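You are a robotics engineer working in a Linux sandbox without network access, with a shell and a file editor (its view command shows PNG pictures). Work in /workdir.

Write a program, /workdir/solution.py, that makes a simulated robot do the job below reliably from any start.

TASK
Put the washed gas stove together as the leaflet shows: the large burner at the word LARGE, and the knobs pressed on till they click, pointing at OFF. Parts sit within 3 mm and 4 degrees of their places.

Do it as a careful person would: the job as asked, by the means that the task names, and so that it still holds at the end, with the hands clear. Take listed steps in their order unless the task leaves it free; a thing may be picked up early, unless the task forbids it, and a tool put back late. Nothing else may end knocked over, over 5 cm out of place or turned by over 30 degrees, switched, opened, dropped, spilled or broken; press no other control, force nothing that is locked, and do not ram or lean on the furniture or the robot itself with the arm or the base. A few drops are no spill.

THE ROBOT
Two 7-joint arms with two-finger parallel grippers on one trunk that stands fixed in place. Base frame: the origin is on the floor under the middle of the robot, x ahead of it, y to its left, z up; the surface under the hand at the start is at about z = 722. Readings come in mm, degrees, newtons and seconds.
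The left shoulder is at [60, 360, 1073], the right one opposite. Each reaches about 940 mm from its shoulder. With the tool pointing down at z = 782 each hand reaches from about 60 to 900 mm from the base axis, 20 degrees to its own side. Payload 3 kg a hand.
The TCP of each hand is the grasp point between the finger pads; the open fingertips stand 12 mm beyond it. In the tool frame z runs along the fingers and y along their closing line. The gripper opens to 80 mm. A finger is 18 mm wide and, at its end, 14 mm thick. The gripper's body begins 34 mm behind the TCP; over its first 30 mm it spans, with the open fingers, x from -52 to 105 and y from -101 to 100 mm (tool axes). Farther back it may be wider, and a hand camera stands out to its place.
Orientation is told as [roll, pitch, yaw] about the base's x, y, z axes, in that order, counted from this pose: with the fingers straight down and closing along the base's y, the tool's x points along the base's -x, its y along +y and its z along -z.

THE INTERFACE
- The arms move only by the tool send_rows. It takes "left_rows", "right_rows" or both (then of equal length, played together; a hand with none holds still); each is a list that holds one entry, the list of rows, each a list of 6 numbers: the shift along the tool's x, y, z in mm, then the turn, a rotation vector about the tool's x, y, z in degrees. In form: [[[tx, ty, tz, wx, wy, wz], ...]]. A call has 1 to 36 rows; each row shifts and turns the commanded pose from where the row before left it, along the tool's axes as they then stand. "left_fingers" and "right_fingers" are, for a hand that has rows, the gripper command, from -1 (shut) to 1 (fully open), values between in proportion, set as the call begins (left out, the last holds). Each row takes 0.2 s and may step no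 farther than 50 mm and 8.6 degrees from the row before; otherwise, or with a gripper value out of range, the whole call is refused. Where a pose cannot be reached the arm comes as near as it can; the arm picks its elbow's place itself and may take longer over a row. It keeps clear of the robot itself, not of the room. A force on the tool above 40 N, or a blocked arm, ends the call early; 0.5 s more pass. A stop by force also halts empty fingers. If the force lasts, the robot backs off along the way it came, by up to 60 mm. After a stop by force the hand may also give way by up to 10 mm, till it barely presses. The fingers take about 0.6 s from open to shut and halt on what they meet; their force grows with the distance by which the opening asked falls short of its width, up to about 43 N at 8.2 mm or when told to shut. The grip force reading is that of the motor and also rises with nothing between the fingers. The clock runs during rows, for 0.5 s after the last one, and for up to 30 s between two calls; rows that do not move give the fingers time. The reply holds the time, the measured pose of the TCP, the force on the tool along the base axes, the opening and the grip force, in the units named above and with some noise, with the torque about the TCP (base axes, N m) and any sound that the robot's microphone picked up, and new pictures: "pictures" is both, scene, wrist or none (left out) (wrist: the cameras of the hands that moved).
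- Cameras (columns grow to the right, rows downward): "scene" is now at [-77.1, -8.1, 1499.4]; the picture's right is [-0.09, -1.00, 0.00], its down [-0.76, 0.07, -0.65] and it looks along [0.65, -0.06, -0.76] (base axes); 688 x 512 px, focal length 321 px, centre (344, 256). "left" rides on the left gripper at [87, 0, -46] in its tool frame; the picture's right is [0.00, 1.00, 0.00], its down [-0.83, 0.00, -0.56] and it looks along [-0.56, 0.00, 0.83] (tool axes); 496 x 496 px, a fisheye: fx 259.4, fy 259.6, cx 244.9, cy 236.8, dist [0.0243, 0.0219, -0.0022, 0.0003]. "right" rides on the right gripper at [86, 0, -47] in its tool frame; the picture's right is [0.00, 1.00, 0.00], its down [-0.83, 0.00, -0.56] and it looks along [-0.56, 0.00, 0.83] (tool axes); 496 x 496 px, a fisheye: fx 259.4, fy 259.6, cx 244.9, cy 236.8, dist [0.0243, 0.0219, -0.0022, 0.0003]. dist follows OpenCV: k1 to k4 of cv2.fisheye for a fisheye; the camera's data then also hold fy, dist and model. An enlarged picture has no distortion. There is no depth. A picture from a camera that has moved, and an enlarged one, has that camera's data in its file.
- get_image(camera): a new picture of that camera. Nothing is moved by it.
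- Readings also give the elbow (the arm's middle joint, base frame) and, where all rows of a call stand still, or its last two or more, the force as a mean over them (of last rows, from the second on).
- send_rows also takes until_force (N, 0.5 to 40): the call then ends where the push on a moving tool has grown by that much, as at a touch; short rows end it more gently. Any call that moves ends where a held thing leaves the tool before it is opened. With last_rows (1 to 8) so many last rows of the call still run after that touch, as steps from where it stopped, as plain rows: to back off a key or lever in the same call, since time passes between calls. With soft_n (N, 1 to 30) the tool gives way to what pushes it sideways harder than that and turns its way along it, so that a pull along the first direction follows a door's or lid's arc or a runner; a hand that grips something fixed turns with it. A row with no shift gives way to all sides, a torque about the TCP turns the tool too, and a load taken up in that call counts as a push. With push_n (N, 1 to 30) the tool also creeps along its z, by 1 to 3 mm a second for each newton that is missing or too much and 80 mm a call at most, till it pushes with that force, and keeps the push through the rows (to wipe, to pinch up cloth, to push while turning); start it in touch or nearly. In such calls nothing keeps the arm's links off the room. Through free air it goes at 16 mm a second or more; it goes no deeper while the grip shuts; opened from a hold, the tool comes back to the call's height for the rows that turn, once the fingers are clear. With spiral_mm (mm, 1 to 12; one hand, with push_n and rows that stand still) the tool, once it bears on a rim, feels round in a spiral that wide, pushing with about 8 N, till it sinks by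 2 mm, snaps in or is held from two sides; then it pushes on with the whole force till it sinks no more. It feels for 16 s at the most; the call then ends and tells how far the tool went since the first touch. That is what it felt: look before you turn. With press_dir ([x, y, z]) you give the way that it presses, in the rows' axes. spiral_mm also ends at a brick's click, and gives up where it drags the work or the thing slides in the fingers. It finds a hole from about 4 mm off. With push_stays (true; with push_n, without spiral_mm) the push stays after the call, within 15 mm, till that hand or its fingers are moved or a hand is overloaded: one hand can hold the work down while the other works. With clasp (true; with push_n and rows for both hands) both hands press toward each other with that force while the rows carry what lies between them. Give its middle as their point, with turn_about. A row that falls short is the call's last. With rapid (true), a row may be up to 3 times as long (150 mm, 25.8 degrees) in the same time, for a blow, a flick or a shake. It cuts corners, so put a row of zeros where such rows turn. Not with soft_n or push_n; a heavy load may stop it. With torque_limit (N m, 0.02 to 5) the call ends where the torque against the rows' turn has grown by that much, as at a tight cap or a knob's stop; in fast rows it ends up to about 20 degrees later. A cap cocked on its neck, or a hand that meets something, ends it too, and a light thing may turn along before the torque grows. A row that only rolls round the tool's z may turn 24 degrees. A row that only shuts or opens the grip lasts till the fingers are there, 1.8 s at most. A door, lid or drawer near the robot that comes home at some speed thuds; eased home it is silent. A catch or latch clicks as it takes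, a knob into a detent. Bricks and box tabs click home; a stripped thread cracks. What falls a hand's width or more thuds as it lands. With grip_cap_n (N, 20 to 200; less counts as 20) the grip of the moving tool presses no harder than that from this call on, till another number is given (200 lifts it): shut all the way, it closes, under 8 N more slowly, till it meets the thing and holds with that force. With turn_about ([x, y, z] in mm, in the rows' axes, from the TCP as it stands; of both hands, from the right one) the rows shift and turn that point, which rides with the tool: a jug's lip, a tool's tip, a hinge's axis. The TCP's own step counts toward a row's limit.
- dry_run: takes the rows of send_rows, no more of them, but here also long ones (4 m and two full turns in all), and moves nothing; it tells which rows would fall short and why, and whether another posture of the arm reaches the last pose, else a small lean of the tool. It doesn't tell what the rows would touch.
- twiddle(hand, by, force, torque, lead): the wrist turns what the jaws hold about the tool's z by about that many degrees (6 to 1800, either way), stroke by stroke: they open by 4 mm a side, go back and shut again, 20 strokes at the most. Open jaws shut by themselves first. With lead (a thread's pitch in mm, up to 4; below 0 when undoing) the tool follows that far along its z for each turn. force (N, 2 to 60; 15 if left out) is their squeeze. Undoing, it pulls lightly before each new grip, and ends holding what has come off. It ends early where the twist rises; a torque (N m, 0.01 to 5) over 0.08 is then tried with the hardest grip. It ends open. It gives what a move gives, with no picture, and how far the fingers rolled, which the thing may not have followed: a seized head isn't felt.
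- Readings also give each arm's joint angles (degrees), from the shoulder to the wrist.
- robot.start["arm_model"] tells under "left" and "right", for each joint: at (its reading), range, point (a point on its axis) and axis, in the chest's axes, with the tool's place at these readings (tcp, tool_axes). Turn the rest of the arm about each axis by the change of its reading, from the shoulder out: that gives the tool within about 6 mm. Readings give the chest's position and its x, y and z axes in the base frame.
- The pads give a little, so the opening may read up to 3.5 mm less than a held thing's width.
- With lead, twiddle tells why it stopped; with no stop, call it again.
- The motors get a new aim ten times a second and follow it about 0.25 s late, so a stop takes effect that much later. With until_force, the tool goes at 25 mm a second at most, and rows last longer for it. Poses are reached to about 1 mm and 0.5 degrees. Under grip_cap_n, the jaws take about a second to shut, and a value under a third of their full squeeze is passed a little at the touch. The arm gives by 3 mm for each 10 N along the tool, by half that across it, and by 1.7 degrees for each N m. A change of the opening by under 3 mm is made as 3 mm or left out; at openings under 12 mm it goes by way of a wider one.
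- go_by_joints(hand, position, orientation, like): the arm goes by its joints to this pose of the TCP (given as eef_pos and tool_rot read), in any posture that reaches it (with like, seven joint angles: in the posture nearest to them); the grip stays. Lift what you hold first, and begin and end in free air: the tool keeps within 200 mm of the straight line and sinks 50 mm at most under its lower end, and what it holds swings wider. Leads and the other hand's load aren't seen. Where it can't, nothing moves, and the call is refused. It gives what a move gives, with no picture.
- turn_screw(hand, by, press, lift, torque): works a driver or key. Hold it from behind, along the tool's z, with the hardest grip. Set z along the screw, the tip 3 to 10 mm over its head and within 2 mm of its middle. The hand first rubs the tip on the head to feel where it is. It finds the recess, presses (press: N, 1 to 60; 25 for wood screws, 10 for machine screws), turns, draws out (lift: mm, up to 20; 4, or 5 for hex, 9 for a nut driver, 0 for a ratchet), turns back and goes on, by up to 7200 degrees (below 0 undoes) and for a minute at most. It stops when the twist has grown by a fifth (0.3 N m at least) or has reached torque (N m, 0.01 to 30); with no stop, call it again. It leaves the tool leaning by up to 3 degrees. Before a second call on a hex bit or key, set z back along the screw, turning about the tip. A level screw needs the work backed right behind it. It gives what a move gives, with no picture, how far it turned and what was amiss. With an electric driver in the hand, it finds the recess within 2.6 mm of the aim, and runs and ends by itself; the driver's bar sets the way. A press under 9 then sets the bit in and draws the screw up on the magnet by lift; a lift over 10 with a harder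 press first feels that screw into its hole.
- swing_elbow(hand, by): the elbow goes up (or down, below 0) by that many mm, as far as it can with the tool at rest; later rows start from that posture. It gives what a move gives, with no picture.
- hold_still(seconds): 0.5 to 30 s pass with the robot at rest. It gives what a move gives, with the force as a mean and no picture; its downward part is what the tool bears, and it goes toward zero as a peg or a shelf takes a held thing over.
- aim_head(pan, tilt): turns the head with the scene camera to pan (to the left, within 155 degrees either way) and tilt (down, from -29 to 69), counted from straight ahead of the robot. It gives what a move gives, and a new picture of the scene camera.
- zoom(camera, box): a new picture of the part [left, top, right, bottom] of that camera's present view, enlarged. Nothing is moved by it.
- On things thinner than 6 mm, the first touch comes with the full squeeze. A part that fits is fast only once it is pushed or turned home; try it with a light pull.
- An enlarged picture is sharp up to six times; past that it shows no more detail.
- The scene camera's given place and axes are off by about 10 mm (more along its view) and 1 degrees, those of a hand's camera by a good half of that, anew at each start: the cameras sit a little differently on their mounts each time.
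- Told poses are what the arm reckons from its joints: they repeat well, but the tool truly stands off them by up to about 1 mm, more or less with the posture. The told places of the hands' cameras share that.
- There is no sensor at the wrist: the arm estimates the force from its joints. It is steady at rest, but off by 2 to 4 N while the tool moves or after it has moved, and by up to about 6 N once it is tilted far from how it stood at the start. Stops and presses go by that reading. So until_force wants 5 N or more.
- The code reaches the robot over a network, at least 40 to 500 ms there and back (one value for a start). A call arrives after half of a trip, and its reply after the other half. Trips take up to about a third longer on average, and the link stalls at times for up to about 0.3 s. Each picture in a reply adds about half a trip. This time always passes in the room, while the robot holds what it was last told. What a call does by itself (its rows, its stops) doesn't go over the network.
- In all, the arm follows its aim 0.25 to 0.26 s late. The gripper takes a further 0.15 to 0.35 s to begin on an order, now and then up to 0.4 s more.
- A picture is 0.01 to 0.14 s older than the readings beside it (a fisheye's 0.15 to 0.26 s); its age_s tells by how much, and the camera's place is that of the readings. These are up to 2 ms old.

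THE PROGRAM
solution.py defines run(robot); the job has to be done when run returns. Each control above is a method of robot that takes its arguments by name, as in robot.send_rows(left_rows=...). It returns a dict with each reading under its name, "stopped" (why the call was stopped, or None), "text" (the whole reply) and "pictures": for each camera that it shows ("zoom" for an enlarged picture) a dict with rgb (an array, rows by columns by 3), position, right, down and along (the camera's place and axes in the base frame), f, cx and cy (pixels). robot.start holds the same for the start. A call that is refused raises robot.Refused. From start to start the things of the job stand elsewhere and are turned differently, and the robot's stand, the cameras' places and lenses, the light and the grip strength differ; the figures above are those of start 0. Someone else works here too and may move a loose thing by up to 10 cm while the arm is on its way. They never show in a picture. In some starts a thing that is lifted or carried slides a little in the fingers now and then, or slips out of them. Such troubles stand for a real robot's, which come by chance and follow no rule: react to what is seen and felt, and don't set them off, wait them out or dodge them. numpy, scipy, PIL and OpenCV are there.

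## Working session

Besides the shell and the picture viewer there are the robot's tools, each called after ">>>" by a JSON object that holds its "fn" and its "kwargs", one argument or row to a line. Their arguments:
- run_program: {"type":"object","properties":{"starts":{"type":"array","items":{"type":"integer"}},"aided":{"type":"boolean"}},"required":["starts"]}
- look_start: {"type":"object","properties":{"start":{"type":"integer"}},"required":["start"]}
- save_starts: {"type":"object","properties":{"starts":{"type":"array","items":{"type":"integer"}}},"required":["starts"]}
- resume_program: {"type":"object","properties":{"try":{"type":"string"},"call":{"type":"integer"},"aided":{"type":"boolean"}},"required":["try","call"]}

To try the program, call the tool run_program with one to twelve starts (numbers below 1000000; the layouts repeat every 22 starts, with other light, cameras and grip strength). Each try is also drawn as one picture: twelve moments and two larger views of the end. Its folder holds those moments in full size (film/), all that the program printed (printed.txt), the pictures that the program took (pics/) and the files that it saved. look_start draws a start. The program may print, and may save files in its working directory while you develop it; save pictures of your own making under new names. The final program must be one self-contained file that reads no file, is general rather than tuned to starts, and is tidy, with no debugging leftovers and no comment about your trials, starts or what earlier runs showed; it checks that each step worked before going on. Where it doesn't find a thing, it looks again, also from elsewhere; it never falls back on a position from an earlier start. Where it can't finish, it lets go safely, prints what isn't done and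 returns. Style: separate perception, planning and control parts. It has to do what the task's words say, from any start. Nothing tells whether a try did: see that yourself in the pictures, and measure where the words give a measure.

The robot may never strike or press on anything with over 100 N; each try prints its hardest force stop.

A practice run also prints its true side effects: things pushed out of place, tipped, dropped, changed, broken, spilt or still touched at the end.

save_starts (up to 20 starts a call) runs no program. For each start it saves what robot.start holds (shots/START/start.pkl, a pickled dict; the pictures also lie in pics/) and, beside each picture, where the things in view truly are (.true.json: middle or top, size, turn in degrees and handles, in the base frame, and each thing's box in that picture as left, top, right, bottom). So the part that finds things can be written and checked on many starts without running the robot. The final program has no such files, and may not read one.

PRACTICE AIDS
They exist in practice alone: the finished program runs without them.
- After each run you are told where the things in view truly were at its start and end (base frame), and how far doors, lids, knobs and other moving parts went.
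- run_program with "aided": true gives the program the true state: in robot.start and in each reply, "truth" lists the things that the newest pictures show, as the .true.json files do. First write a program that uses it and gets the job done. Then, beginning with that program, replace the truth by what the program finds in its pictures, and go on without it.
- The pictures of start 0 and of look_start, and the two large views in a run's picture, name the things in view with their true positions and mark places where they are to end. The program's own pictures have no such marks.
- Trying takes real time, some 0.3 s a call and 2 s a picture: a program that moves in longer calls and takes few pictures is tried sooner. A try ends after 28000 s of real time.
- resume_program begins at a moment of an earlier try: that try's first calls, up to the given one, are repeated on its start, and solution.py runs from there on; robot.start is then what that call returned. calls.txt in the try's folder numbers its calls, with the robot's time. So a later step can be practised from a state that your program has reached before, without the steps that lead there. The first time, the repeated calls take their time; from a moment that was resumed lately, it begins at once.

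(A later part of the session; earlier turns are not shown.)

```bash
cd /workdir && ls && wc -l src/*.py dev/*.py && cat src/a_geometry.py src/b_models.py
```

```text
dev
pics
runs
shots
solution.py
src
start0
  228 src/a_geometry.py
  204 src/b_models.py
  196 src/c_view.py
   86 src/d_scene.py
   76 src/e_plan.py
  105 src/g_control.py
   71 src/h_job.py
   50 dev/ba.py
   19 dev/ba1.py
   34 dev/e1.py
   27 dev/e2.py
   27 dev/e3.py
   31 dev/e4.py
   20 dev/e5.py
   59 dev/meas.py
   13 dev/mont.py
   13 dev/reach.py
   11 dev/showlog.py
   18 dev/t.py
   58 dev/xlib.py
 1346 total
"""Puts the gas stove together in the order of its leaflet.

Lengths are in mm, angles in degrees, poses are 4 x 4 matrices in the base frame.
The file has five parts: geometry and models, perception, planning, control, and the job.
"""
import itertools
from dataclasses import dataclass, field

import cv2
import numpy as np
from scipy.optimize import least_squares
from scipy.spatial.transform import Rotation

# ======================================================================================
# Geometry
# ======================================================================================

X, Y, Z = np.eye(3)
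TOOL_DOWN = np.diag([-1.0, 1.0, -1.0, 1.0])


def shift(x=0.0, y=0.0, z=0.0):
    pose = np.eye(4)
    pose[:3, 3] = x, y, z
    return pose


def turn(vector):
    pose = np.eye(4)
    pose[:3, :3] = cv2.Rodrigues(np.radians(np.asarray(vector, float)))[0]
    return pose


def turn_vector(pose):
    return Rotation.from_matrix(pose[:3, :3]).as_rotvec(degrees=True)


def inverse(pose):
    return np.linalg.inv(pose)


def place_of(pose):
    return pose[:3, 3].copy()


def transform(pose, points):
    return np.asarray(points, float) @ pose[:3, :3].T + pose[:3, 3]


def nudged(pose, change):
    """The pose shifted along and turned about its own axes."""
    return pose @ shift(*change[:3]) @ turn(change[3:])


def length(vectors):
    return np.linalg.norm(vectors, axis=-1)


def unit(vectors):
    return vectors / np.maximum(length(vectors), 1e-9)[..., None]


def wrapped(angle, period=360.0):
    return (angle + period / 2) % period - period / 2


def heading(vector):
    return np.degrees(np.arctan2(vector[1], vector[0]))


def direction(angle):
    angle = np.radians(angle)
    return np.stack([np.cos(angle), np.sin(angle), np.zeros_like(angle)], -1)


def lean_of(pose):
    """The level rotation vector that takes the vertical to the pose's z axis."""
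    axis = np.cross(Z, pose[:3, 2])
    return unit(axis) * np.degrees(np.arctan2(length(axis), pose[2, 2]))


def tilt_of(pose):
    return np.degrees(np.arccos(np.clip(pose[2, 2], -1, 1)))


def yaw_of(pose):
    return heading((turn(-lean_of(pose)) @ pose)[:3, 0])


def level_pose(place, yaw):
    return shift(*place) @ turn(Z * yaw)


def apart(pose, other):
    """The level distance between two poses."""
    return length(pose[:2, 3] - other[:2, 3])


def span(half, step):
    count = int(np.ceil(half / step - 1e-9))
    return np.arange(-count, count + 1) * step


class Box:
    def __init__(self, low, high, pose=np.eye(4)):
        low, high = np.array(low, float), np.array(high, float)
        self.half = np.abs(high - low) / 2
        self.pose = pose @ shift(*(low + high) / 2)
        self.to_local = inverse(self.pose)

    def moved(self, pose):
        return Box(-self.half, self.half, pose @ self.pose)

    def distance(self, points):
        beyond = np.abs(transform(self.to_local, points)) - self.half
        return length(np.maximum(beyond, 0)) + np.minimum(beyond.max(-1), 0)

    def first_hit(self, eye, points):
        """Where each ray from the eye meets the box: 1 at its point, infinite for a miss."""
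        start = transform(self.to_local, eye)
        rays = transform(self.to_local, points) - start + 1e-9
        bounds = np.stack([(-self.half - start) / rays, (self.half - start) / rays])
        enter, leave = bounds.min(0).max(-1), bounds.max(0).min(-1)
        return np.where((enter < leave) & (enter > 0), enter, np.inf)

    def edges(self):
        corners = np.array(list(itertools.product((-1, 1), repeat=3)))
        return [transform(self.pose, np.array(pair) * self.half)
                for pair in itertools.combinations(corners, 2) if (pair[0] != pair[1]).sum() == 1]

    def skin(self, step):
        """Points spread over the faces."""
        axes = [np.linspace(-half, half, int(np.ceil(2 * half / step)) + 1) for half in self.half]
        points = np.stack(np.meshgrid(*axes), -1).reshape(-1, 3)
        return transform(self.pose, points[np.isclose(np.abs(points), self.half).any(1)])


class Drum:
    """A cylinder or tube about the z axis of a pose."""

    def __init__(self, radius, low, high, pose=np.eye(4), bore=0.0):
        self.radius, self.low, self.high, self.pose, self.bore = radius, low, high, pose, bore
        self.to_local = inverse(pose)

    def moved(self, pose):
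        return Drum(self.radius, self.low, self.high, pose @ self.pose, self.bore)

    def distance(self, points):
        local = transform(self.to_local, points)
        radius = length(local[..., :2])
        across = np.maximum(radius - self.radius, self.bore - radius if self.bore else -np.inf)
        along = np.maximum(self.low - local[..., 2], local[..., 2] - self.high)
        inside = np.minimum(np.maximum(across, along), 0)
        return np.hypot(np.maximum(across, 0), np.maximum(along, 0)) + inside

    def skin(self, step):
        """Points spread over the wall and the lower face."""
        heights = np.linspace(self.low, self.high, int(np.ceil((self.high - self.low) / step)) + 1)
        rims = [(self.radius, height) for height in heights]
        rims += [(radius, self.low) for radius in np.arange(self.bore or step, self.radius, step)]
        return transform(self.pose, np.vstack([circle(*rim, step)[0] for rim in rims]))


class Lathe:
    """A surface of revolution about the z axis of a pose, from (radius, height) corners."""

    def __init__(self, profile, pose=np.eye(4)):
        self.profile, self.pose = np.array(profile, float), pose
        self.to_local = inverse(pose)

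    def moved(self, pose):
        return Lathe(self.profile, pose @ self.pose)

    def first_hit(self, eye, points):
        """Where each ray from the eye meets the surface: 1 at its point, infinite for a miss."""
        start = transform(self.to_local, eye)
        rays = transform(self.to_local, points) - start + 1e-9
        (radius, height), (widening, rise) = self.profile[:-1].T, np.diff(self.profile, axis=0).T
        first, onward = (height - start[2]) / rays[:, 2:], rise / rays[:, 2:]
        at = start[:2] + first[..., None] * rays[:, None, :2]
        way = onward[..., None] * rays[:, None, :2]
        square = (way ** 2).sum(-1) - widening ** 2 + 1e-12
        linear = (at * way).sum(-1) - radius * widening
        root = linear ** 2 - square * ((at ** 2).sum(-1) - radius ** 2)
        share = (np.array([-1, 1])[:, None, None] * np.sqrt(np.abs(root)) - linear) / square
        hit = first + share * onward
        return np.where((root > 0) & (share >= 0) & (share <= 1) & (hit > 0), hit, np.inf).min((0, 2))


def circle(radius, height, step):
    """Points and tangents along a level circle."""
    angles = np.linspace(0, 360, max(12, int(2 * np.pi * radius / step)), endpoint=False)
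    return direction(angles) * radius + Z * height, direction(angles + 90)


def stroke(start, end, step):
    """Points and tangents along a straight edge, short of its corners."""
    start, end = np.array(start, float), np.array(end, float)
    shares = np.linspace(0.2, 0.8, max(2, int(0.6 * length(end - start) / step) + 1))
    return start + np.outer(shares, end - start), np.tile(unit(end - start), (len(shares), 1))


def first_hit(solids, eye, points):
    hits = [solid.first_hit(eye, points) for solid in solids]
    return np.min(hits, axis=0) if hits else np.full(len(points), np.inf)


class Shape:
    """What a camera can see of a thing: its edges, and the solids that may hide them.

    Of a black thing only the outline counts.
    """

    def __init__(self, edges, solids, black=False):
        self.points = np.vstack([points for points, _ in edges])
        self.tangents = np.vstack([tangents for _, tangents in edges])
        self.solids, self.black = solids, black

    def moved(self, pose):
        edge = transform(pose, self.points), self.tangents @ pose[:3, :3].T
        return Shape([edge], [solid.moved(pose) for solid in self.solids], self.black)


def joined(shapes):
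    return Shape([(shape.points, shape.tangents) for shape in shapes],
                 [solid for shape in shapes for solid in shape.solids])


# ======================================================================================
# Models of the parts, the stove and the hands
# ======================================================================================


def round_shape(profile, rims, black=False):
    """A turned thing; rims are the corners of its profile that show as edges."""
    edges = [circle(*profile[rim], np.clip(profile[rim][0] / 9, 0.8, 6)) for rim in rims]
    return Shape(edges, [Lathe(profile)], black)


def polygon_edges(corners, step):
    return [stroke(corners[index - 1], corner, step) for index, corner in enumerate(corners)]


@dataclass(eq=False)
class Kind:
    """A sort of part. Its frame lies in the middle of its foot, with z up."""
    name: str
    shape: Shape
    radius: float
    height: float
    circles: list           # (radius, height) of the circles by which it is spotted
    colours: list           # (colour, radius, height) of circles on its upper faces
    grip_width: float
    grip_floor: float       # height of the fingertips in the grip
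    seat_height: float      # height of its foot over the stove top once it is in place
    engagement: float       # length of the last stretch down, along which it is guided
    symmetry: float = 0.0   # the turn after which it is the same again; 0 if it is round
    solids: list = None

    def __post_init__(self):
        self.solids = self.solids or [Drum(self.radius, 0, self.height)]
        self.skin = np.vstack([solid.skin(10) for solid in self.solids])


def drip_pan():
    profile = [(72.6, 0), (76.5, 9), (74.5, 9), (72.5, 3), (27, 3), (27, 14), (21.6, 14), (21.6, 1.2),
               (22.8, 0), (72.6, 0)]
    solids = [Drum(76.5, 0, 9, bore=72.5), Drum(73, 0, 3), Drum(27, 0, 14)]
    return Kind("drip pan", round_shape(profile, range(1, 8)), 76.5, 14, [(75.5, 9), (21.6, 15)],
                [("steel", 50, 3)], grip_width=53, grip_floor=4.5, seat_height=0, engagement=16,
                solids=solids)


def burner_base(size, radius):
    profile = [(0, 0), (15, 0), (15, 14), (radius - 5, 14), (radius, 21), (radius, 33), (radius - 4.05, 33),
               (radius - 5.05, 32), (radius - 5.05, 27), (11, 27.2), (0, 27.2)]
    return Kind(f"{size} burner base", round_shape(profile, range(4, 10)), radius, 33,
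                [(radius, 33), (radius - 5, 33), (11, 27)], [("black", 6, 27), ("steel", 16, 27)],
                grip_width=2 * radius, grip_floor=19, seat_height=2, engagement=14)


def flame_ring(size, radius):
    profile = [(12.5, 0), (radius - 5.7, 0), (radius - 5.7, 5), (radius, 5), (radius, 15.1),
               (radius - 1.9, 17), (13.5, 17), (12.5, 16), (12.5, 0)]
    return Kind(f"{size} flame ring", round_shape(profile, range(3, 9)), radius, 17,
                [(radius, 15), (12.5, 15)], [("brass", 19, 17)],
                grip_width=2 * radius, grip_floor=6, seat_height=30, engagement=5)


def burner_cap(size, radius):
    profile = [(0, 0), (11.7, 0), (11.7, 8), (radius, 8), (radius, 15.1), (radius - 4, 16.5), (0, 16.5)]
    return Kind(f"{size} burner cap", round_shape(profile, (3, 4)), radius, 16.5, [(radius, 15)],
                [("black", radius - 5, 16)], grip_width=2 * radius, grip_floor=7, seat_height=39,
                engagement=8)


def pan_support():
    ring = round_shape([(70, 0), (70, 9), (63.4, 9), (63.4, 0), (70, 0)], range(4))
    prongs = [Box(low, high, turn(Z * angle)) for angle in (0, 90, 180, 270)
              for low, high in (((38.4, -2.3, 46.5), (68.3, 2.3, 62)), ((61.8, -2.3, 8), (68.3, 2.3, 48)))]
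    edges = [stroke(*ends, 4) for prong in prongs for ends in prong.edges() if length(ends[1] - ends[0]) > 8]
    shape = Shape([(ring.points, ring.tangents), *edges], [*ring.solids, *prongs], black=True)
    return Kind("pan support", shape, 70, 62, [(70, 5), (63.4, 5)], [("black", 66.7, 8)], grip_width=5,
                grip_floor=45, seat_height=3, engagement=6, symmetry=90,
                solids=[Drum(70, 0, 9, bore=63.4), *prongs])


def stove_knob():
    """The knob's white mark points along x."""
    body = round_shape([(0, 0), (19, 0), (19, 7), (16.9, 15), (0, 15)], (1, 3))
    mark = polygon_edges([(2.2, -1.7, 29.3), (15.9, -1.7, 29.3), (15.9, 1.7, 29.3), (2.2, 1.7, 29.3)], 0.6)
    ridges = [stroke((-17, side, 28.6), (17, side, 28.6), 2) for side in (-5.8, 5.8)]
    shape = Shape([(body.points, body.tangents), *mark, *ridges],
                  [*body.solids, Box((-16.8, -5.8, 15), (16.8, 5.8, 28.6))])
    return Kind("knob", shape, 19, 29, [(17.5, 13)], [("black", 12, 15)], grip_width=12, grip_floor=16,
                seat_height=2, engagement=14, symmetry=360)


PAN, SUPPORT, KNOB = drip_pan(), pan_support(), stove_knob()
BASES = burner_base("large", 34), burner_base("small", 27)
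RINGS = flame_ring("large", 34), flame_ring("small", 27)
CAPS = burner_cap("large", 30), burner_cap("small", 23)

# The stove's frame lies in the middle of its top; x leads from the knobs to their OFF marks.
STOVE_HEIGHT = 72.0
STOVE_HALF = np.array([154.0, 279.0])
STOVE_BODY = [Box((*-STOVE_HALF, -STOVE_HEIGHT), (*STOVE_HALF, 0)), Box((150, -250, -55), (185, -215, -25))]
BURNERS = [shift(-20, 190), shift(65, 0), shift(-20, -190)]
BURNER_WORDS = [burner @ shift(-86.5) for burner in BURNERS]
SPINDLES = [shift(-112, 65), shift(-112, 0), shift(-112, -65)]
SOCKET = round_shape([(21, 0), (21, 15), (20, 16), (16.9, 16), (15.7, 14.8), (15.7, 0.3), (0, 0.3)], range(5))
SPINDLE = joined([round_shape([(12, 0), (11, 2), (3, 2), (3, 15), (2, 16), (0, 16)], (1, 3)),
                  Shape(polygon_edges([(21.6, 0, 0.4), (28.4, 3.3, 0.4), (28.4, -3.3, 0.4)], 0.5), [])])
STOVE_FITTINGS = joined([SOCKET.moved(pose) for pose in BURNERS] + [SPINDLE.moved(pose) for pose in SPINDLES])
STOVE_CORNERS = [(*(STOVE_HALF * signs), 0) for signs in ((1, 1), (1, -1), (-1, -1), (-1, 1))]
STOVE = joined([STOVE_FITTINGS, Shape(polygon_edges(STOVE_CORNERS, 1.5), [])])
ROUGH_TABLE_HEIGHT = 722.0

LEAFLET_LEAN = 30.0
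LEAFLET = Box((0, -215, -40), (315, 215, 0))

SHOULDERS = {"left": np.array([60.0, 360.0, 1073.0]), "right": np.array([60.0, -360.0, 1073.0])}
SIDES = {"left": 1, "right": -1}
FULL_OPENING = 80.0
FINGERTIP = 12.0
HAND_BODY = [Box((-18, -102, -110), (18, 102, -34)), Box((-53, -17, -83), (-18, 17, -45)),
             Box((-14, -14, -14), (14, 14, 14), shift(92, 0, -65) @ turn(-34 * Y))]


def finger_boxes(opening):
    gap = opening / 2
    return [Box((-half, side * (gap + inner), back), (half, side * (gap + outer), front))
            for side in (-1, 1)
            for half, inner, outer, back, front in ((9, 0, 14, -6, FINGERTIP), (10, 8, 20, -15, -6),
                                                    (11, 12, 26, -34, -15))]


@dataclass(eq=False)
class Part:
    kind: Kind
    pose: np.ndarray = None     # None while its place isn't known


@dataclass(eq=False)
class Seat:
    """A place on the stove for one part, with the thing that guides the part there."""
    kind: Kind
    name: str
    local: np.ndarray           # the part's pose in the stove's frame
    guide: Shape
    guide_local: np.ndarray
    below: "Seat" = None        # the seat that has to be filled first
    part: Part = None


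def leaflet_steps(large_burner):
    """The seats of each step of the leaflet."""
    names = "left", "middle", "right"
    steps, below = [], [None] * 3
    for sizes in ((PAN, PAN), BASES, RINGS, CAPS, (SUPPORT, SUPPORT)):
        step = []
        for index, burner in enumerate(BURNERS):
            kind = sizes[index != large_burner]
            local = burner @ level_pose(Z * kind.seat_height, 45 if kind is SUPPORT else 0)
            if sizes in (RINGS, CAPS):
                guide = below[index].kind.shape, below[index].local
            else:
                guide = PAN.shape if kind is SUPPORT else SOCKET, burner
            step.append(Seat(kind, f"{names[index]} burner", local, *guide, below[index]))
        steps.append(step)
        below = step
    steps.append([Seat(KNOB, f"{name} spindle", spindle @ shift(z=KNOB.seat_height), SPINDLE, spindle)
                  for name, spindle in zip(names, SPINDLES)])
    return steps


@dataclass
class World:
    """What is known of the things on the table."""
    stove: np.ndarray = None
    leaflet: Box = None
    parts: list = field(default_factory=list)
    seats: list = field(default_factory=list)
    extent: np.ndarray = None   # an outline within which there is table

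    @property
    def table(self):
        return self.stove[2, 3] - STOVE_HEIGHT

    def loose_parts(self):
        return [part for part in self.parts if all(seat.part is not part for seat in self.seats)]

    def furniture(self):
        return [box.moved(self.stove) for box in STOVE_BODY] + ([self.leaflet] if self.leaflet else [])

    def others(self, part):
        return [other for other in self.parts if other is not part and other.pose is not None]

    def obstacles(self, part=None):
        """Everything on the table but the given part."""
        fittings = [Drum(21, 0, 16, self.stove @ pose) for pose in BURNERS]
        fittings += [Drum(12, 0, 16, self.stove @ pose) for pose in SPINDLES]
        parts = [solid.moved(other.pose) for other in self.others(part) for solid in other.kind.solids]
        return self.furniture() + fittings + parts

    def cover(self, pose, part=None):
        """What may hide something at the pose from a camera."""
        near = [other for other in self.others(part) if apart(other.pose, pose) < other.kind.radius + 110]
        return self.furniture() + [solid.moved(other.pose) for other in near
                                   for solid in other.kind.shape.solids]
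```

```bash
cd /workdir && cat src/c_view.py src/d_scene.py
```

```text
# ======================================================================================
# Perception
# ======================================================================================


class View:
    """A picture with its camera's geometry and the parts of the hand that block it."""

    def __init__(self, picture, mount_error=np.eye(4), blinds=()):
        axes = np.array([picture["right"], picture["down"], picture["along"]], float).T
        self.told_pose = shift(*picture["position"])
        self.told_pose[:3, :3] = Rotation.from_matrix(axes).as_matrix()
        self.pose = self.told_pose @ mount_error
        self.blinds = list(blinds)
        self.bend = picture.get("dist")
        self.focal = np.array([picture["f"], picture.get("fy", picture["f"])], float)
        self.centre = np.array([picture["cx"], picture["cy"]], float) - 0.5
        self.image = cv2.GaussianBlur(np.asarray(picture["rgb"], np.float32), (0, 0), 0.8)
        self.size = np.array(self.image.shape[1::-1])

    @property
    def eye(self):
        return self.pose[:3, 3]

    def project(self, points, camera=None):
        local = transform(inverse(self.pose if camera is None else camera), points)
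        if self.bend is None:
            return self.centre + self.focal * local[..., :2] / np.maximum(local[..., 2:], 1e-3)
        angle = np.arctan2(length(local[..., :2]), local[..., 2])
        radius = angle * np.polyval([*self.bend[::-1], 1], angle ** 2)
        return self.centre + self.focal * unit(local[..., :2]) * radius[..., None]

    def shows(self, pixels, border=3):
        within = ((pixels >= border) & (pixels <= self.size - 1 - border)).all(-1)
        if self.bend is None:
            return within
        return within & (length(pixels - self.centre) < 1.05 * self.focal[0])

    def sees(self, points, solids=()):
        """Which points lie in the picture with nothing before them."""
        slack = 0.4 / length(points - self.eye)
        free = first_hit([*self.blinds, *solids], self.eye, points) > 1 - slack
        return free & self.shows(self.project(points))

    def sample(self, pixels, image=None):
        pixels = np.asarray(pixels, np.float32)
        return cv2.remap(self.image if image is None else image, pixels, None, cv2.INTER_LINEAR)

    def colours(self, points):
        return self.sample(self.project(points)[None])[0]


def plane_grid(pose, half_x, half_y, step):
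    """Points on the x-y plane of a pose, in rows of equal y."""
    xs, ys = np.meshgrid(span(half_x, step), span(half_y, step))
    return transform(pose, np.stack([xs, ys, np.zeros_like(xs)], -1))


def edge_field(image, blur):
    """An image's edges as vectors of doubled angle, spread over so many pixels."""
    across, down = cv2.Sobel(image, cv2.CV_32F, 1, 0) / 8, cv2.Sobel(image, cv2.CV_32F, 0, 1) / 8
    xx, yy, xy = (across ** 2).sum(-1), (down ** 2).sum(-1), (across * down).sum(-1)
    grain = max(1.5, 2.5 * np.sqrt(np.median(xx + yy)))
    thin = cv2.Canny((across * 32).astype(np.int16), (down * 32).astype(np.int16),
                     16 * grain, 24 * grain, L2gradient=True) > 0
    vectors = np.dstack([xx - yy, 2 * xy]) * (thin / (xx + yy + grain ** 2))[..., None]
    return cv2.GaussianBlur(vectors.astype(np.float32), (0, 0), blur) * np.float32(2.5 * blur)


@dataclass
class Sighting:
    """A shape laid over a picture, with the edges that were found for it."""
    view: View
    pose: np.ndarray
    agreement: float = 0.0
    points: np.ndarray = field(default_factory=lambda: np.zeros((0, 3)))
    pixels: np.ndarray = field(default_factory=lambda: np.zeros((0, 2)))
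    normals: np.ndarray = field(default_factory=lambda: np.zeros((0, 2)))


def visible_edges(view, shape, pose, cover):
    """The shape's edge points and tangents, in its own frame, that the view can see."""
    placed = shape.moved(pose)
    keep = view.sees(placed.points, [*placed.solids, *cover])
    if shape.black:
        aside = 0.7 * unit(np.cross(placed.points - view.eye, placed.tangents))
        sides = [placed.points + aside, placed.points - aside]
        keep &= np.any([np.isinf(first_hit(placed.solids, view.eye, side)) for side in sides], axis=0)
    return shape.points[keep], shape.tangents[keep]


def drawn(view, pose, points, tangents):
    """The pixels of edge points and the edges' normals in the picture."""
    pixels = view.project(transform(pose, points))
    along = unit(view.project(transform(pose, points + 0.1 * tangents)) - pixels)
    return pixels, along[:, ::-1] * [1, -1]


def pixels_per_mm(view, point):
    aside = unit(np.cross(point - view.eye, view.pose[:3, 1]))
    return length(view.project(point + aside) - view.project(point))


def sweep(view, shape, poses, offsets, step, cover):
    """Shifts each pose by every offset; gives its best fit to the edges as (score, pose)."""
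    blur = np.clip(0.6 * step * pixels_per_mm(view, place_of(poses[0])), 1, 12)
    edges = edge_field(view.image, blur)
    found = []
    for pose in poses:
        points, tangents = visible_edges(view, shape, pose, cover)
        if len(points) < 12:
            continue
        every = len(points) // 150 + 1
        points, tangents = points[::every], tangents[::every]
        nx, ny = drawn(view, pose, points, tangents)[1].T
        values = view.sample(view.project(transform(pose, points) + offsets[:, None]), edges)
        scores = np.minimum(values[..., 0] * (nx * nx - ny * ny) + values[..., 1] * 2 * nx * ny, 1).mean(1)
        found.append((scores.max(), shift(*offsets[scores.argmax()]) @ pose))
    return sorted(found, key=lambda entry: -entry[0])


def nearest_edges(view, pixels, normals, reach):
    """For each pixel, how far along its normal the nearest clear edge lies, and if there is one."""
    steps = span(reach + 1.5, 0.5)
    line = pixels[:, None] + steps[:, None] * normals[:, None]
    along = (normals[:, ::-1] * [1, -1])[:, None]
    colours = np.mean([view.sample(line + side * along) for side in (-1.5, 0, 1.5)], axis=0)
    slope = length(colours[:, 3:] - colours[:, :-3]) / 1.5
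    before, here, after = slope[:, :-2], slope[:, 1:-1], slope[:, 2:]
    peak = (here >= before) & (here > after) & (here > 1.5)
    offsets = steps[2:-3] + 0.25 + 0.25 * (before - after) / np.minimum(before - 2 * here + after, -1e-6)
    merit = peak * here / (here + 10) * np.exp(-0.5 * (steps[2:-3] / (0.7 * reach)) ** 2)
    rows, best = np.arange(len(pixels)), merit.argmax(1)
    return np.where(peak[rows, best], offsets[rows, best], 0), peak[rows, best]


def refine(view, shape, pose, slack, cover=(), prior=None):
    """Lays the shape onto the picture's edges.

    The slack tells how far the pose may stray from the prior along and about its own axes.
    """
    prior = pose if prior is None else prior
    stiffness = np.diag(1 / np.maximum(slack, 1e-3) ** 2)
    for reach in (6, 4, 3, 2, 2):
        if reach >= 4:
            points, tangents = visible_edges(view, shape, pose, cover)
        if len(points) < 12:
            return Sighting(view, pose)
        pixels, normals = drawn(view, pose, points, tangents)
        offsets, found = nearest_edges(view, pixels, normals, reach)
        moves = [view.project(transform(nudged(pose, 0.1 * change), points)) - pixels for change in np.eye(6)]
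        slopes = 10 * (np.array(moves) * normals).sum(-1).T
        back = inverse(pose) @ prior
        pull = stiffness @ np.r_[place_of(back), turn_vector(back)]
        change = np.zeros(6)
        for _ in range(5):
            weights = found / (1 + ((offsets - slopes @ change) / (0.35 * reach)) ** 2) ** 2
            weighted = slopes.T * weights
            change = np.linalg.solve(weighted @ slopes + stiffness, weighted @ offsets + pull)
        pose = nudged(pose, change)
    tolerance = max(0.8, 0.35 * pixels_per_mm(view, place_of(pose)))
    good = found & (np.abs(offsets - slopes @ change) < tolerance)
    matches = pixels + offsets[:, None] * normals
    return Sighting(view, pose, good.mean(), points[good], matches[good], normals[good])


def lattice(axes, halves, steps):
    """All offsets along the axes, up to half a range either way."""
    spans = [span(half, step) for half, step in zip(halves, steps)]
    return np.stack(np.meshgrid(*spans), -1).reshape(-1, len(spans)) @ np.array(axes)


def locate(view, shape, guesses, scope, slack, cover=(), depth=0.0, plane=(X, Y)):
    """Finds a shape near one of the guessed poses.

    It is sought within scope along the plane's axes, and within depth along the line of sight.
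    """
    middle = place_of(guesses[0])
    axes = [*plane, unit(middle - view.eye)]
    finest = 1.5 / pixels_per_mm(view, middle)
    stretch = 0.7 * length(middle - view.eye) / length(shape.points - shape.points.mean(0)).max()
    stretch = max(stretch, 1.5)
    step = max(scope / 10, finest)
    while True:
        offsets = lattice(axes, (scope, scope, depth), (step, step, step * stretch))
        found = sweep(view, shape, guesses, offsets, step, cover)[:3]
        if not found:
            return Sighting(view, guesses[0])
        guesses = [pose for _, pose in found]
        if step <= finest:
            return max((refine(view, shape, pose, slack, cover) for pose in guesses),
                       key=lambda sighting: sighting.agreement)
        scope, depth = min(scope, 3 * step), min(depth, step * stretch)
        step = max(step / 3, finest)


def redness(colours):
    red, green, blue = np.moveaxis(colours, -1, 0)
    return (red - green - np.abs(green - blue)) / (red + green + 20)


def spot_stove(view):
    """The rough pose of the stove from its red top, or None."""
    step = 4.0
    grid = plane_grid(shift(600, 0, ROUGH_TABLE_HEIGHT + STOVE_HEIGHT), 550, 900, step)
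    red = (redness(view.sample(view.project(grid))) > 0.12).astype(np.uint8)
    red = cv2.morphologyEx(red, cv2.MORPH_OPEN, np.ones((5, 5), np.uint8))
    count, labels, stats, _ = cv2.connectedComponentsWithStats(red)
    if count < 2:
        return None
    top = grid[labels == 1 + stats[1:, cv2.CC_STAT_AREA].argmax()]
    middle, sides, angle = cv2.minAreaRect(top[:, :2].astype(np.float32))
    if np.abs(np.sort(sides) / (2 * STOVE_HALF) - 1).max() > 0.2:
        return None
    return level_pose((*middle, top[0, 2]), wrapped(angle + 90 * (sides[0] > sides[1]), 180))


def adjust(sightings, stove):
    """The stove's pose and each camera's error on its mount that explain all sightings of the stove.

    Each arm may stand a little off its told poses.
    """
    def unpack(values):
        pose = nudged(stove, [*values[:3], 0, 0, values[3]])
        return pose, dict(zip(sightings, values[4:].reshape(-1, 9)))

    def misfit(values):
        pose, errors = unpack(values)
        terms = [values[:4] / [100, 100, 15, 10]]
        for hand, error in errors.items():
            terms.append(error / [6, 6, 8, 0.6, 0.6, 0.6, 0.4, 0.4, 0.2])
            for seen in sightings[hand]:
                camera = shift(*error[6:]) @ nudged(seen.view.told_pose, error[:6])
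                points = transform(pose, seen.points)
                off = ((seen.view.project(points, camera) - seen.pixels) * seen.normals).sum(1)
                terms.append(off / pixels_per_mm(seen.view, points.mean(0)) / (0.08 * np.sqrt(len(off))))
        return np.concatenate(terms)

    pose, errors = unpack(least_squares(misfit, np.zeros(4 + 9 * len(sightings)), method="lm").x)
    return pose, {hand: nudged(np.eye(4), error[:6]) for hand, error in errors.items()}


def likeness(first, second):
    first, second = first - first.mean(), second - second.mean()
    return (first * second).sum() / max(np.sqrt((first ** 2).sum() * (second ** 2).sum()), 1e-9)


def find_large_burner(view, stove):
    """The burner whose word is unlike the two that read SMALL, or None if the words aren't clear."""
    words = []
    for word in BURNER_WORDS:
        pixels = view.project(plane_grid(stove @ word, 14, 38, 0.5))
        if not view.shows(pixels).all():
            return None
        green = view.sample(pixels)[..., 1]
        words.append(cv2.GaussianBlur(green, (0, 0), 1.5) - cv2.GaussianBlur(green, (0, 0), 5))
    alike = [cv2.matchTemplate(words[odd - 1], words[odd - 2][8:-8, 8:-8], cv2.TM_CCOEFF_NORMED).max()
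             for odd in range(3)]
    _, second, best = np.sort(alike)
    return int(np.argmax(alike)) if best > 0.7 and best - second > 0.15 else None


def find_leaflet(views, stove):
    """The leaning sheet behind the stove: the plane on which two views agree about its red pictures."""
    def sheet(distance, yaw):
        return stove @ level_pose((distance, 0, -STOVE_HEIGHT), yaw) @ turn(Y * (LEAFLET_LEAN - 90))

    def prints(pose):
        grid = plane_grid(pose @ shift(100), 90, 450, 6)
        return [view.sample(view.project(grid), red) for view, red in zip(views, reds)]

    reds = [cv2.GaussianBlur(np.clip(redness(view.image) - 0.04, 0, 0.1), (0, 0), 1.5) for view in views]
    planes = [sheet(distance, yaw) for distance in range(220, 500, 5) for yaw in span(16, 2)]
    pose = max(planes, key=lambda plane: likeness(*prints(plane)))
    if likeness(*prints(pose)) < 0.5:
        return None
    printed = np.minimum(np.max(prints(pose), axis=0).mean(1), 0.01)
    filling = np.convolve(printed, np.ones(65), "same")
    middle = span(450, 6)[filling > 0.995 * filling.max()].mean()
    return LEAFLET.moved(pose @ shift(y=middle))
```

```bash
cd /workdir && cat src/e_plan.py src/g_control.py src/h_job.py dev/e5.py; cat runs/012_start13/printed.txt | tail -30; tail -20 runs/012_start13/calls.txt
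```

```text
# ======================================================================================
# Planning
# ======================================================================================

UPPER_ARM, FOREARM, WRIST_OFFSET, WRIST_TO_TCP = 326.6, 392.8, 88.0, 207.0
UPRIGHT_REACH = 760.0
HAND_SKIN = np.vstack([solid.skin(12) for solid in (*HAND_BODY, Drum(46, -160, -106, bore=40))])
HAND_SKIN = HAND_SKIN[(HAND_SKIN[:, 2] > -72) | (length(HAND_SKIN[:, :2]) > 45)]


def tool_pose(place, yaw, pitch=0.0):
    """A pose of the tool pointing down; the pitch swings its fingers toward its camera's side."""
    return level_pose(place, yaw) @ turn(Y * pitch) @ TOOL_DOWN


def raised(pose, by):
    return shift(z=by) @ pose


def at_height(pose, height):
    return raised(pose, height - pose[2, 3])


def bearing(hand, place):
    return heading(place - SHOULDERS[hand])


def twist(hand, pose):
    """How far the last joint stands from the middle of its range."""
    return wrapped(yaw_of(pose @ TOOL_DOWN) - bearing(hand, place_of(pose)) + 45 * SIDES[hand])


def wrist_of(hand, pose):
    flange = transform(pose, -WRIST_TO_TCP * Z)
    inward = SHOULDERS[hand] - flange
    return flange + WRIST_OFFSET * unit(inward - (inward @ pose[:3, 2]) * pose[:3, 2])


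def spare_reach(hand, pose):
    """By how much the arm falls short of being stretched; below 0 if it can't take the pose."""
    stretch = length(wrist_of(hand, pose) - SHOULDERS[hand])
    if abs(twist(hand, pose)) > 150 or stretch < 190:
        return -np.inf
    return UPPER_ARM + FOREARM - stretch


def between(hand, start, end, shares):
    """Poses along a straight move that turns the way the last joint allows."""
    def values(pose):
        yaw = twist(hand, pose) + bearing(hand, place_of(pose)) - 45 * SIDES[hand]
        return np.r_[place_of(pose), yaw, turn_vector(turn(-Z * yaw) @ pose @ TOOL_DOWN)]

    first, last = values(start), values(end)
    mixes = first + np.outer(shares, last - first)
    return [level_pose(mix[:3], mix[3]) @ turn(mix[4:]) @ TOOL_DOWN for mix in mixes]


def swing(hand, start, end):
    """The angle through which the tool turns on a straight move."""
    poses = between(hand, start, end, np.linspace(0, 1, 5))
    return sum(length(turn_vector(inverse(one) @ two)) for one, two in zip(poses, poses[1:]))


def viewpoint(hand, mount, target, yaw, pitch, distance, slant):
    """A pose in reach whose camera sees the target from a distance, slanted from the vertical."""
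    pose = tool_pose(np.zeros(3), yaw, pitch)
    eye = target + distance * transform(turn(Z * yaw) @ turn(-Y * slant), Z)
    pose = shift(*eye - place_of(pose @ mount)) @ pose
    excess = twist(hand, pose) - np.clip(twist(hand, pose), -140, 140)
    if abs(excess) > 3:
        return viewpoint(hand, mount, target, yaw - excess, pitch, distance, slant)
    outward = direction(bearing(hand, place_of(pose)))
    options = (shift(*outward * by) @ pose for by in sorted(span(600, 10), key=abs))
    return next((option for option in options if 25 < spare_reach(hand, option) < 480), pose)


# ======================================================================================
# Control
# ======================================================================================

STILL = [0.0] * 6


class Setback(Exception):
    """A step didn't work out; another attempt may."""


class Arm:
    """Moves one arm and takes pictures with its camera."""

    def __init__(self, robot, hand):
        self.robot, self.hand = robot, hand
        self.reply = robot.start
        self.load = None
        self.mount_error = np.eye(4)
        self.told_mount = inverse(self.pose) @ View(robot.start["pictures"][hand]).told_pose
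        self.lens = View(robot.start["pictures"][hand])

    def reading(self, name):
        return np.array(self.reply[f"{self.hand}_{name}"], float)

    @property
    def pose(self):
        pose = shift(*self.reading("eef_pos"))
        pose[:3, :3] = Rotation.from_euler("xyz", self.reading("tool_rot"), degrees=True).as_matrix()
        return pose @ TOOL_DOWN

    @property
    def opening(self):
        return float(self.reading("opening"))

    @property
    def mount(self):
        return self.told_mount @ self.mount_error

    def rows_through(self, poses):
        steps = [inverse(one) @ two for one, two in zip([self.pose, *poses], poses)]
        return [[float(value) for value in (*place_of(step), *turn_vector(step))] for step in steps]

    def send(self, rows, opening=None, **options):
        """Plays the rows; tells whether they ran to their end."""
        if opening is not None:
            options[f"{self.hand}_fingers"] = float(np.clip(2 * opening / FULL_OPENING - 1, -1, 1))
        for first in range(0, len(rows), 36):
            self.reply = self.robot.send_rows(**{f"{self.hand}_rows": [rows[first:first + 36]]}, **options)
            if self.reply["stopped"]:
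                return False
        return True

    def eased(self, start, end, pace):
        """A pose for each row of a straight move that starts and ends gently."""
        rows = max(length(place_of(end) - place_of(start)) / pace, swing(self.hand, start, end) / 8)
        strides = np.array([0.4, *[1.0] * int(np.ceil(max(rows - 0.9, 0))), 0.4, 0.1])
        return between(self.hand, start, end, np.cumsum(strides) / strides.sum())

    def move(self, *waypoints, opening=None, pace=45.0):
        """Moves through free air."""
        legs = zip([self.pose, *waypoints], waypoints)
        poses = [pose for start, end in legs for pose in self.eased(start, end, pace)]
        if not self.send(self.rows_through(poses) + [STILL], opening):
            raise Setback(f"the {self.hand} arm was stopped: {self.reply['stopped']}")
        miss = inverse(waypoints[-1]) @ self.pose
        if length(place_of(miss)) > 6 or length(turn_vector(miss)) > 4:
            raise Setback(f"the {self.hand} arm fell short of its aim")

    def feel(self, target, force, pace):
        """Moves slowly till it arrives or meets that force; tells whether it arrived."""
        count = int(np.ceil(length(place_of(target) - place_of(self.pose)) / pace + 1e-6))
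        poses = between(self.hand, self.pose, target, np.arange(1, count + 1) / count)
        return self.send(self.rows_through(poses), until_force=force)

    def set_fingers(self, opening):
        self.send([STILL, STILL], opening)

    def can_follow(self, waypoints):
        poses = []
        for start, end in zip([self.pose, *waypoints], waypoints):
            count = int(swing(self.hand, start, end) // 45) + 1
            poses += between(self.hand, start, end, np.arange(1, count + 1) / count)
        reply = self.robot.dry_run(**{f"{self.hand}_rows": [self.rows_through(poses)[:36]]})
        return "fall short" not in reply["text"]

    def view_of(self, picture):
        view = View(picture, self.mount_error)
        tool = view.told_pose @ inverse(self.told_mount)
        boxes = HAND_BODY[:1] + finger_boxes(self.opening)
        view.blinds = [Box(-box.half - 0.8, box.half + 0.8, tool @ box.pose) for box in boxes]
        return view

    def look(self):
        return self.view_of(self.robot.get_image(camera=self.hand)["pictures"][self.hand])

    def look_at(self, points):
        """An enlarged picture that holds the points."""
        pixels = self.lens.project(points, self.pose @ self.mount)
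        low = np.clip(pixels.min(0) - 14, 0, self.lens.size - 40)
        high = np.clip(pixels.max(0) + 14, low + 40, self.lens.size)
        box = [int(value) for value in (*low, *high)]
        return self.view_of(self.robot.zoom(camera=self.hand, box=box)["pictures"]["zoom"])


# ======================================================================================
# The job
# ======================================================================================

# Views of the stove's panel for calibration: the left hand's yaw, pitch, distance and slant.
CALIBRATION_VIEWS = [(0, 0, 250, 22), (40, -18, 190, 42), (-60, 22, 170, 5), (-130, -10, 200, 35),
                     (-185, 20, 180, 12)]
STOVE_SLACK = (20, 20, 20, 0, 0, 5)


class Job:
    def __init__(self, robot):
        self.robot = robot
        self.arms = {hand: Arm(robot, hand) for hand in SIDES}
        self.world = World()

    def park(self, arm):
        rest = tool_pose((330, 640 * SIDES[arm.hand], 1060), 0)
        if length(place_of(rest) - place_of(arm.pose)) > 20:
            arm.move(rest)

    def find_stove(self):
        pan, tilt = self.robot.start["head pan, tilt"]
        for aside, lower in ((0, 0), (-15, 5), (15, 5), (0, -10)):
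            reply = self.robot.aim_head(pan=pan + aside, tilt=tilt + lower)
            self.world.stove = spot_stove(View(reply["pictures"]["scene"]))
            if self.world.stove is not None:
                return
        raise Setback("the stove wasn't found")

    def apply_adjustment(self, sightings):
        self.world.stove, errors = adjust(sightings, self.world.stove)
        for hand, error in errors.items():
            self.arms[hand].mount_error = error
            for seen in sightings[hand]:
                seen.view.pose = seen.view.told_pose @ error

    def calibrate(self, arm, sightings):
        """Finds how the arm's camera sits on its mount, and with it the stove's exact pose."""
        world, side = self.world, SIDES[arm.hand]
        middle = transform(world.stove, (-40, 0, 0))
        arm.move(viewpoint(arm.hand, arm.mount, middle, yaw_of(world.stove), 5, 330, 20), opening=FULL_OPENING)
        if not sightings:
            guesses = [world.stove @ turn(Z * yaw) for yaw in span(6, 1.5)]
            seen = locate(arm.look(), STOVE, guesses, 70, STOVE_SLACK, depth=30)
            if seen.agreement < 0.25:
                raise Setback("the stove isn't where the head saw it")
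            world.stove = seen.pose
        words = arm.look_at(np.vstack([plane_grid(world.stove @ word, 20, 40, 20)[::4].reshape(-1, 3)
                                       for word in BURNER_WORDS]))
        own = sightings.setdefault(arm.hand, [])
        for yaw, pitch, distance, slant in CALIBRATION_VIEWS:
            panel = world.stove @ shift(-95)
            arm.move(viewpoint(arm.hand, arm.mount, place_of(panel), side * yaw, pitch, distance, slant))
            view = arm.look_at(transform(panel, [(x, y, 0) for x in (-30, 15) for y in (-80, 80)]))
            shape = Shape.moved(STOVE_FITTINGS, shift(95))
            seen = locate(view, shape, [panel], 20, STOVE_SLACK, depth=20)
            if seen.agreement > 0.45:
                own.append(refine(view, STOVE_FITTINGS, seen.pose @ shift(95), STOVE_SLACK))
                self.apply_adjustment(sightings)
        if len(own) < 3:
            raise Setback(f"the {arm.hand} camera couldn't be calibrated")
        words.pose = words.told_pose @ arm.mount_error
        return words

    def overlook(self, arm, x, y):
        target = transform(self.world.stove, (x, y, -STOVE_HEIGHT))
        arm.move(viewpoint(arm.hand, arm.mount, target, yaw_of(self.world.stove), 10, 360, 15))
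        return arm.look()


import pickle
def run(robot):
    job=Job(robot); out={}
    for a in job.arms.values(): job.park(a)
    job.find_stove(); print('rough',place_of(job.world.stove).round(1),round(yaw_of(job.world.stove),1))
    S={}; out['views']=[]; out['words']=[]
    for h,a in job.arms.items():
        w=job.calibrate(a,S); out['words'].append(w)
        print(h,[round(s.agreement,2) for s in S[h]],place_of(job.world.stove).round(1),round(yaw_of(job.world.stove),2),place_of(a.mount_error).round(1),turn_vector(a.mount_error).round(2),'large',find_large_burner(w,job.world.stove),a.reading('elbow'))
        a.move(at_height(a.pose,1030))
        for x,y in((300,130),(330,440),(10,470)): out['views'].append(job.overlook(a,x,y*SIDES[h]))
        job.park(a)
    out['stove']=job.world.stove; out['S']=S; out['truth']=a.reply['truth']
    print('table',job.world.table,a.reply['truth'][0]['foot_top_z'][0],a.reply['t'])
    def enc(o):
        if isinstance(o,dict): return {k:enc(v) for k,v in o.items()}
        if isinstance(o,list): return [enc(v) for v in o]
        if type(o).__name__ in('View','Sighting','Box'): return {'__c':type(o).__name__,**enc({k:(v.astype(np.float16) if k=='image' else v) for k,v in o.__dict__.items()})}
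        return o
    pickle.dump(enc(out),open('survey.pkl','wb'))
rough [458. 334. 794.] 0.0
left [np.float64(0.97), np.float64(0.97), np.float64(0.98), np.float64(0.95), np.float64(0.93)] [478.3 351.1 785.4] -0.0 [ 0.4 -1.4  7.6] [0.24 0.37 0.19] large 0 [ 101.9  369.9 1397. ]
Traceback (most recent call last):
  File "solution.py", line 974, in run
    w=job.calibrate(a,S); out['words'].append(w)
  File "solution.py", line 949, in calibrate
    arm.move(viewpoint(arm.hand, arm.mount, place_of(panel), side * yaw, pitch, distance, slant))
    ~~~~~~~~^^^^^^^^^^^^^^^^^^^^^^^^^^^^^^^^^^^^^^^^^^^^^^^^^^^^^^^^^^^^^^^^^^^^^^^^^^^^^^^^^^^^^
  File "solution.py", line 858, in move
    raise Setback(f"the {self.hand} arm fell short of its aim")
<run_path>.Setback: the right arm fell short of its aim
10 16.3 s zoom
11 20.6 s send_rows
12 20.7 s zoom
13 24.2 s send_rows
14 24.3 s zoom
15 27.4 s send_rows
16 27.5 s zoom
17 29.8 s send_rows
18 35.8 s send_rows
19 35.9 s get_image
20 38.4 s send_rows
21 38.5 s get_image
22 40.9 s send_rows
23 41.0 s get_image
24 43.5 s send_rows
25 49.1 s send_rows
26 49.2 s zoom
27 50.8 s send_rows
28 50.9 s zoom
29 54.4 s send_rows
```

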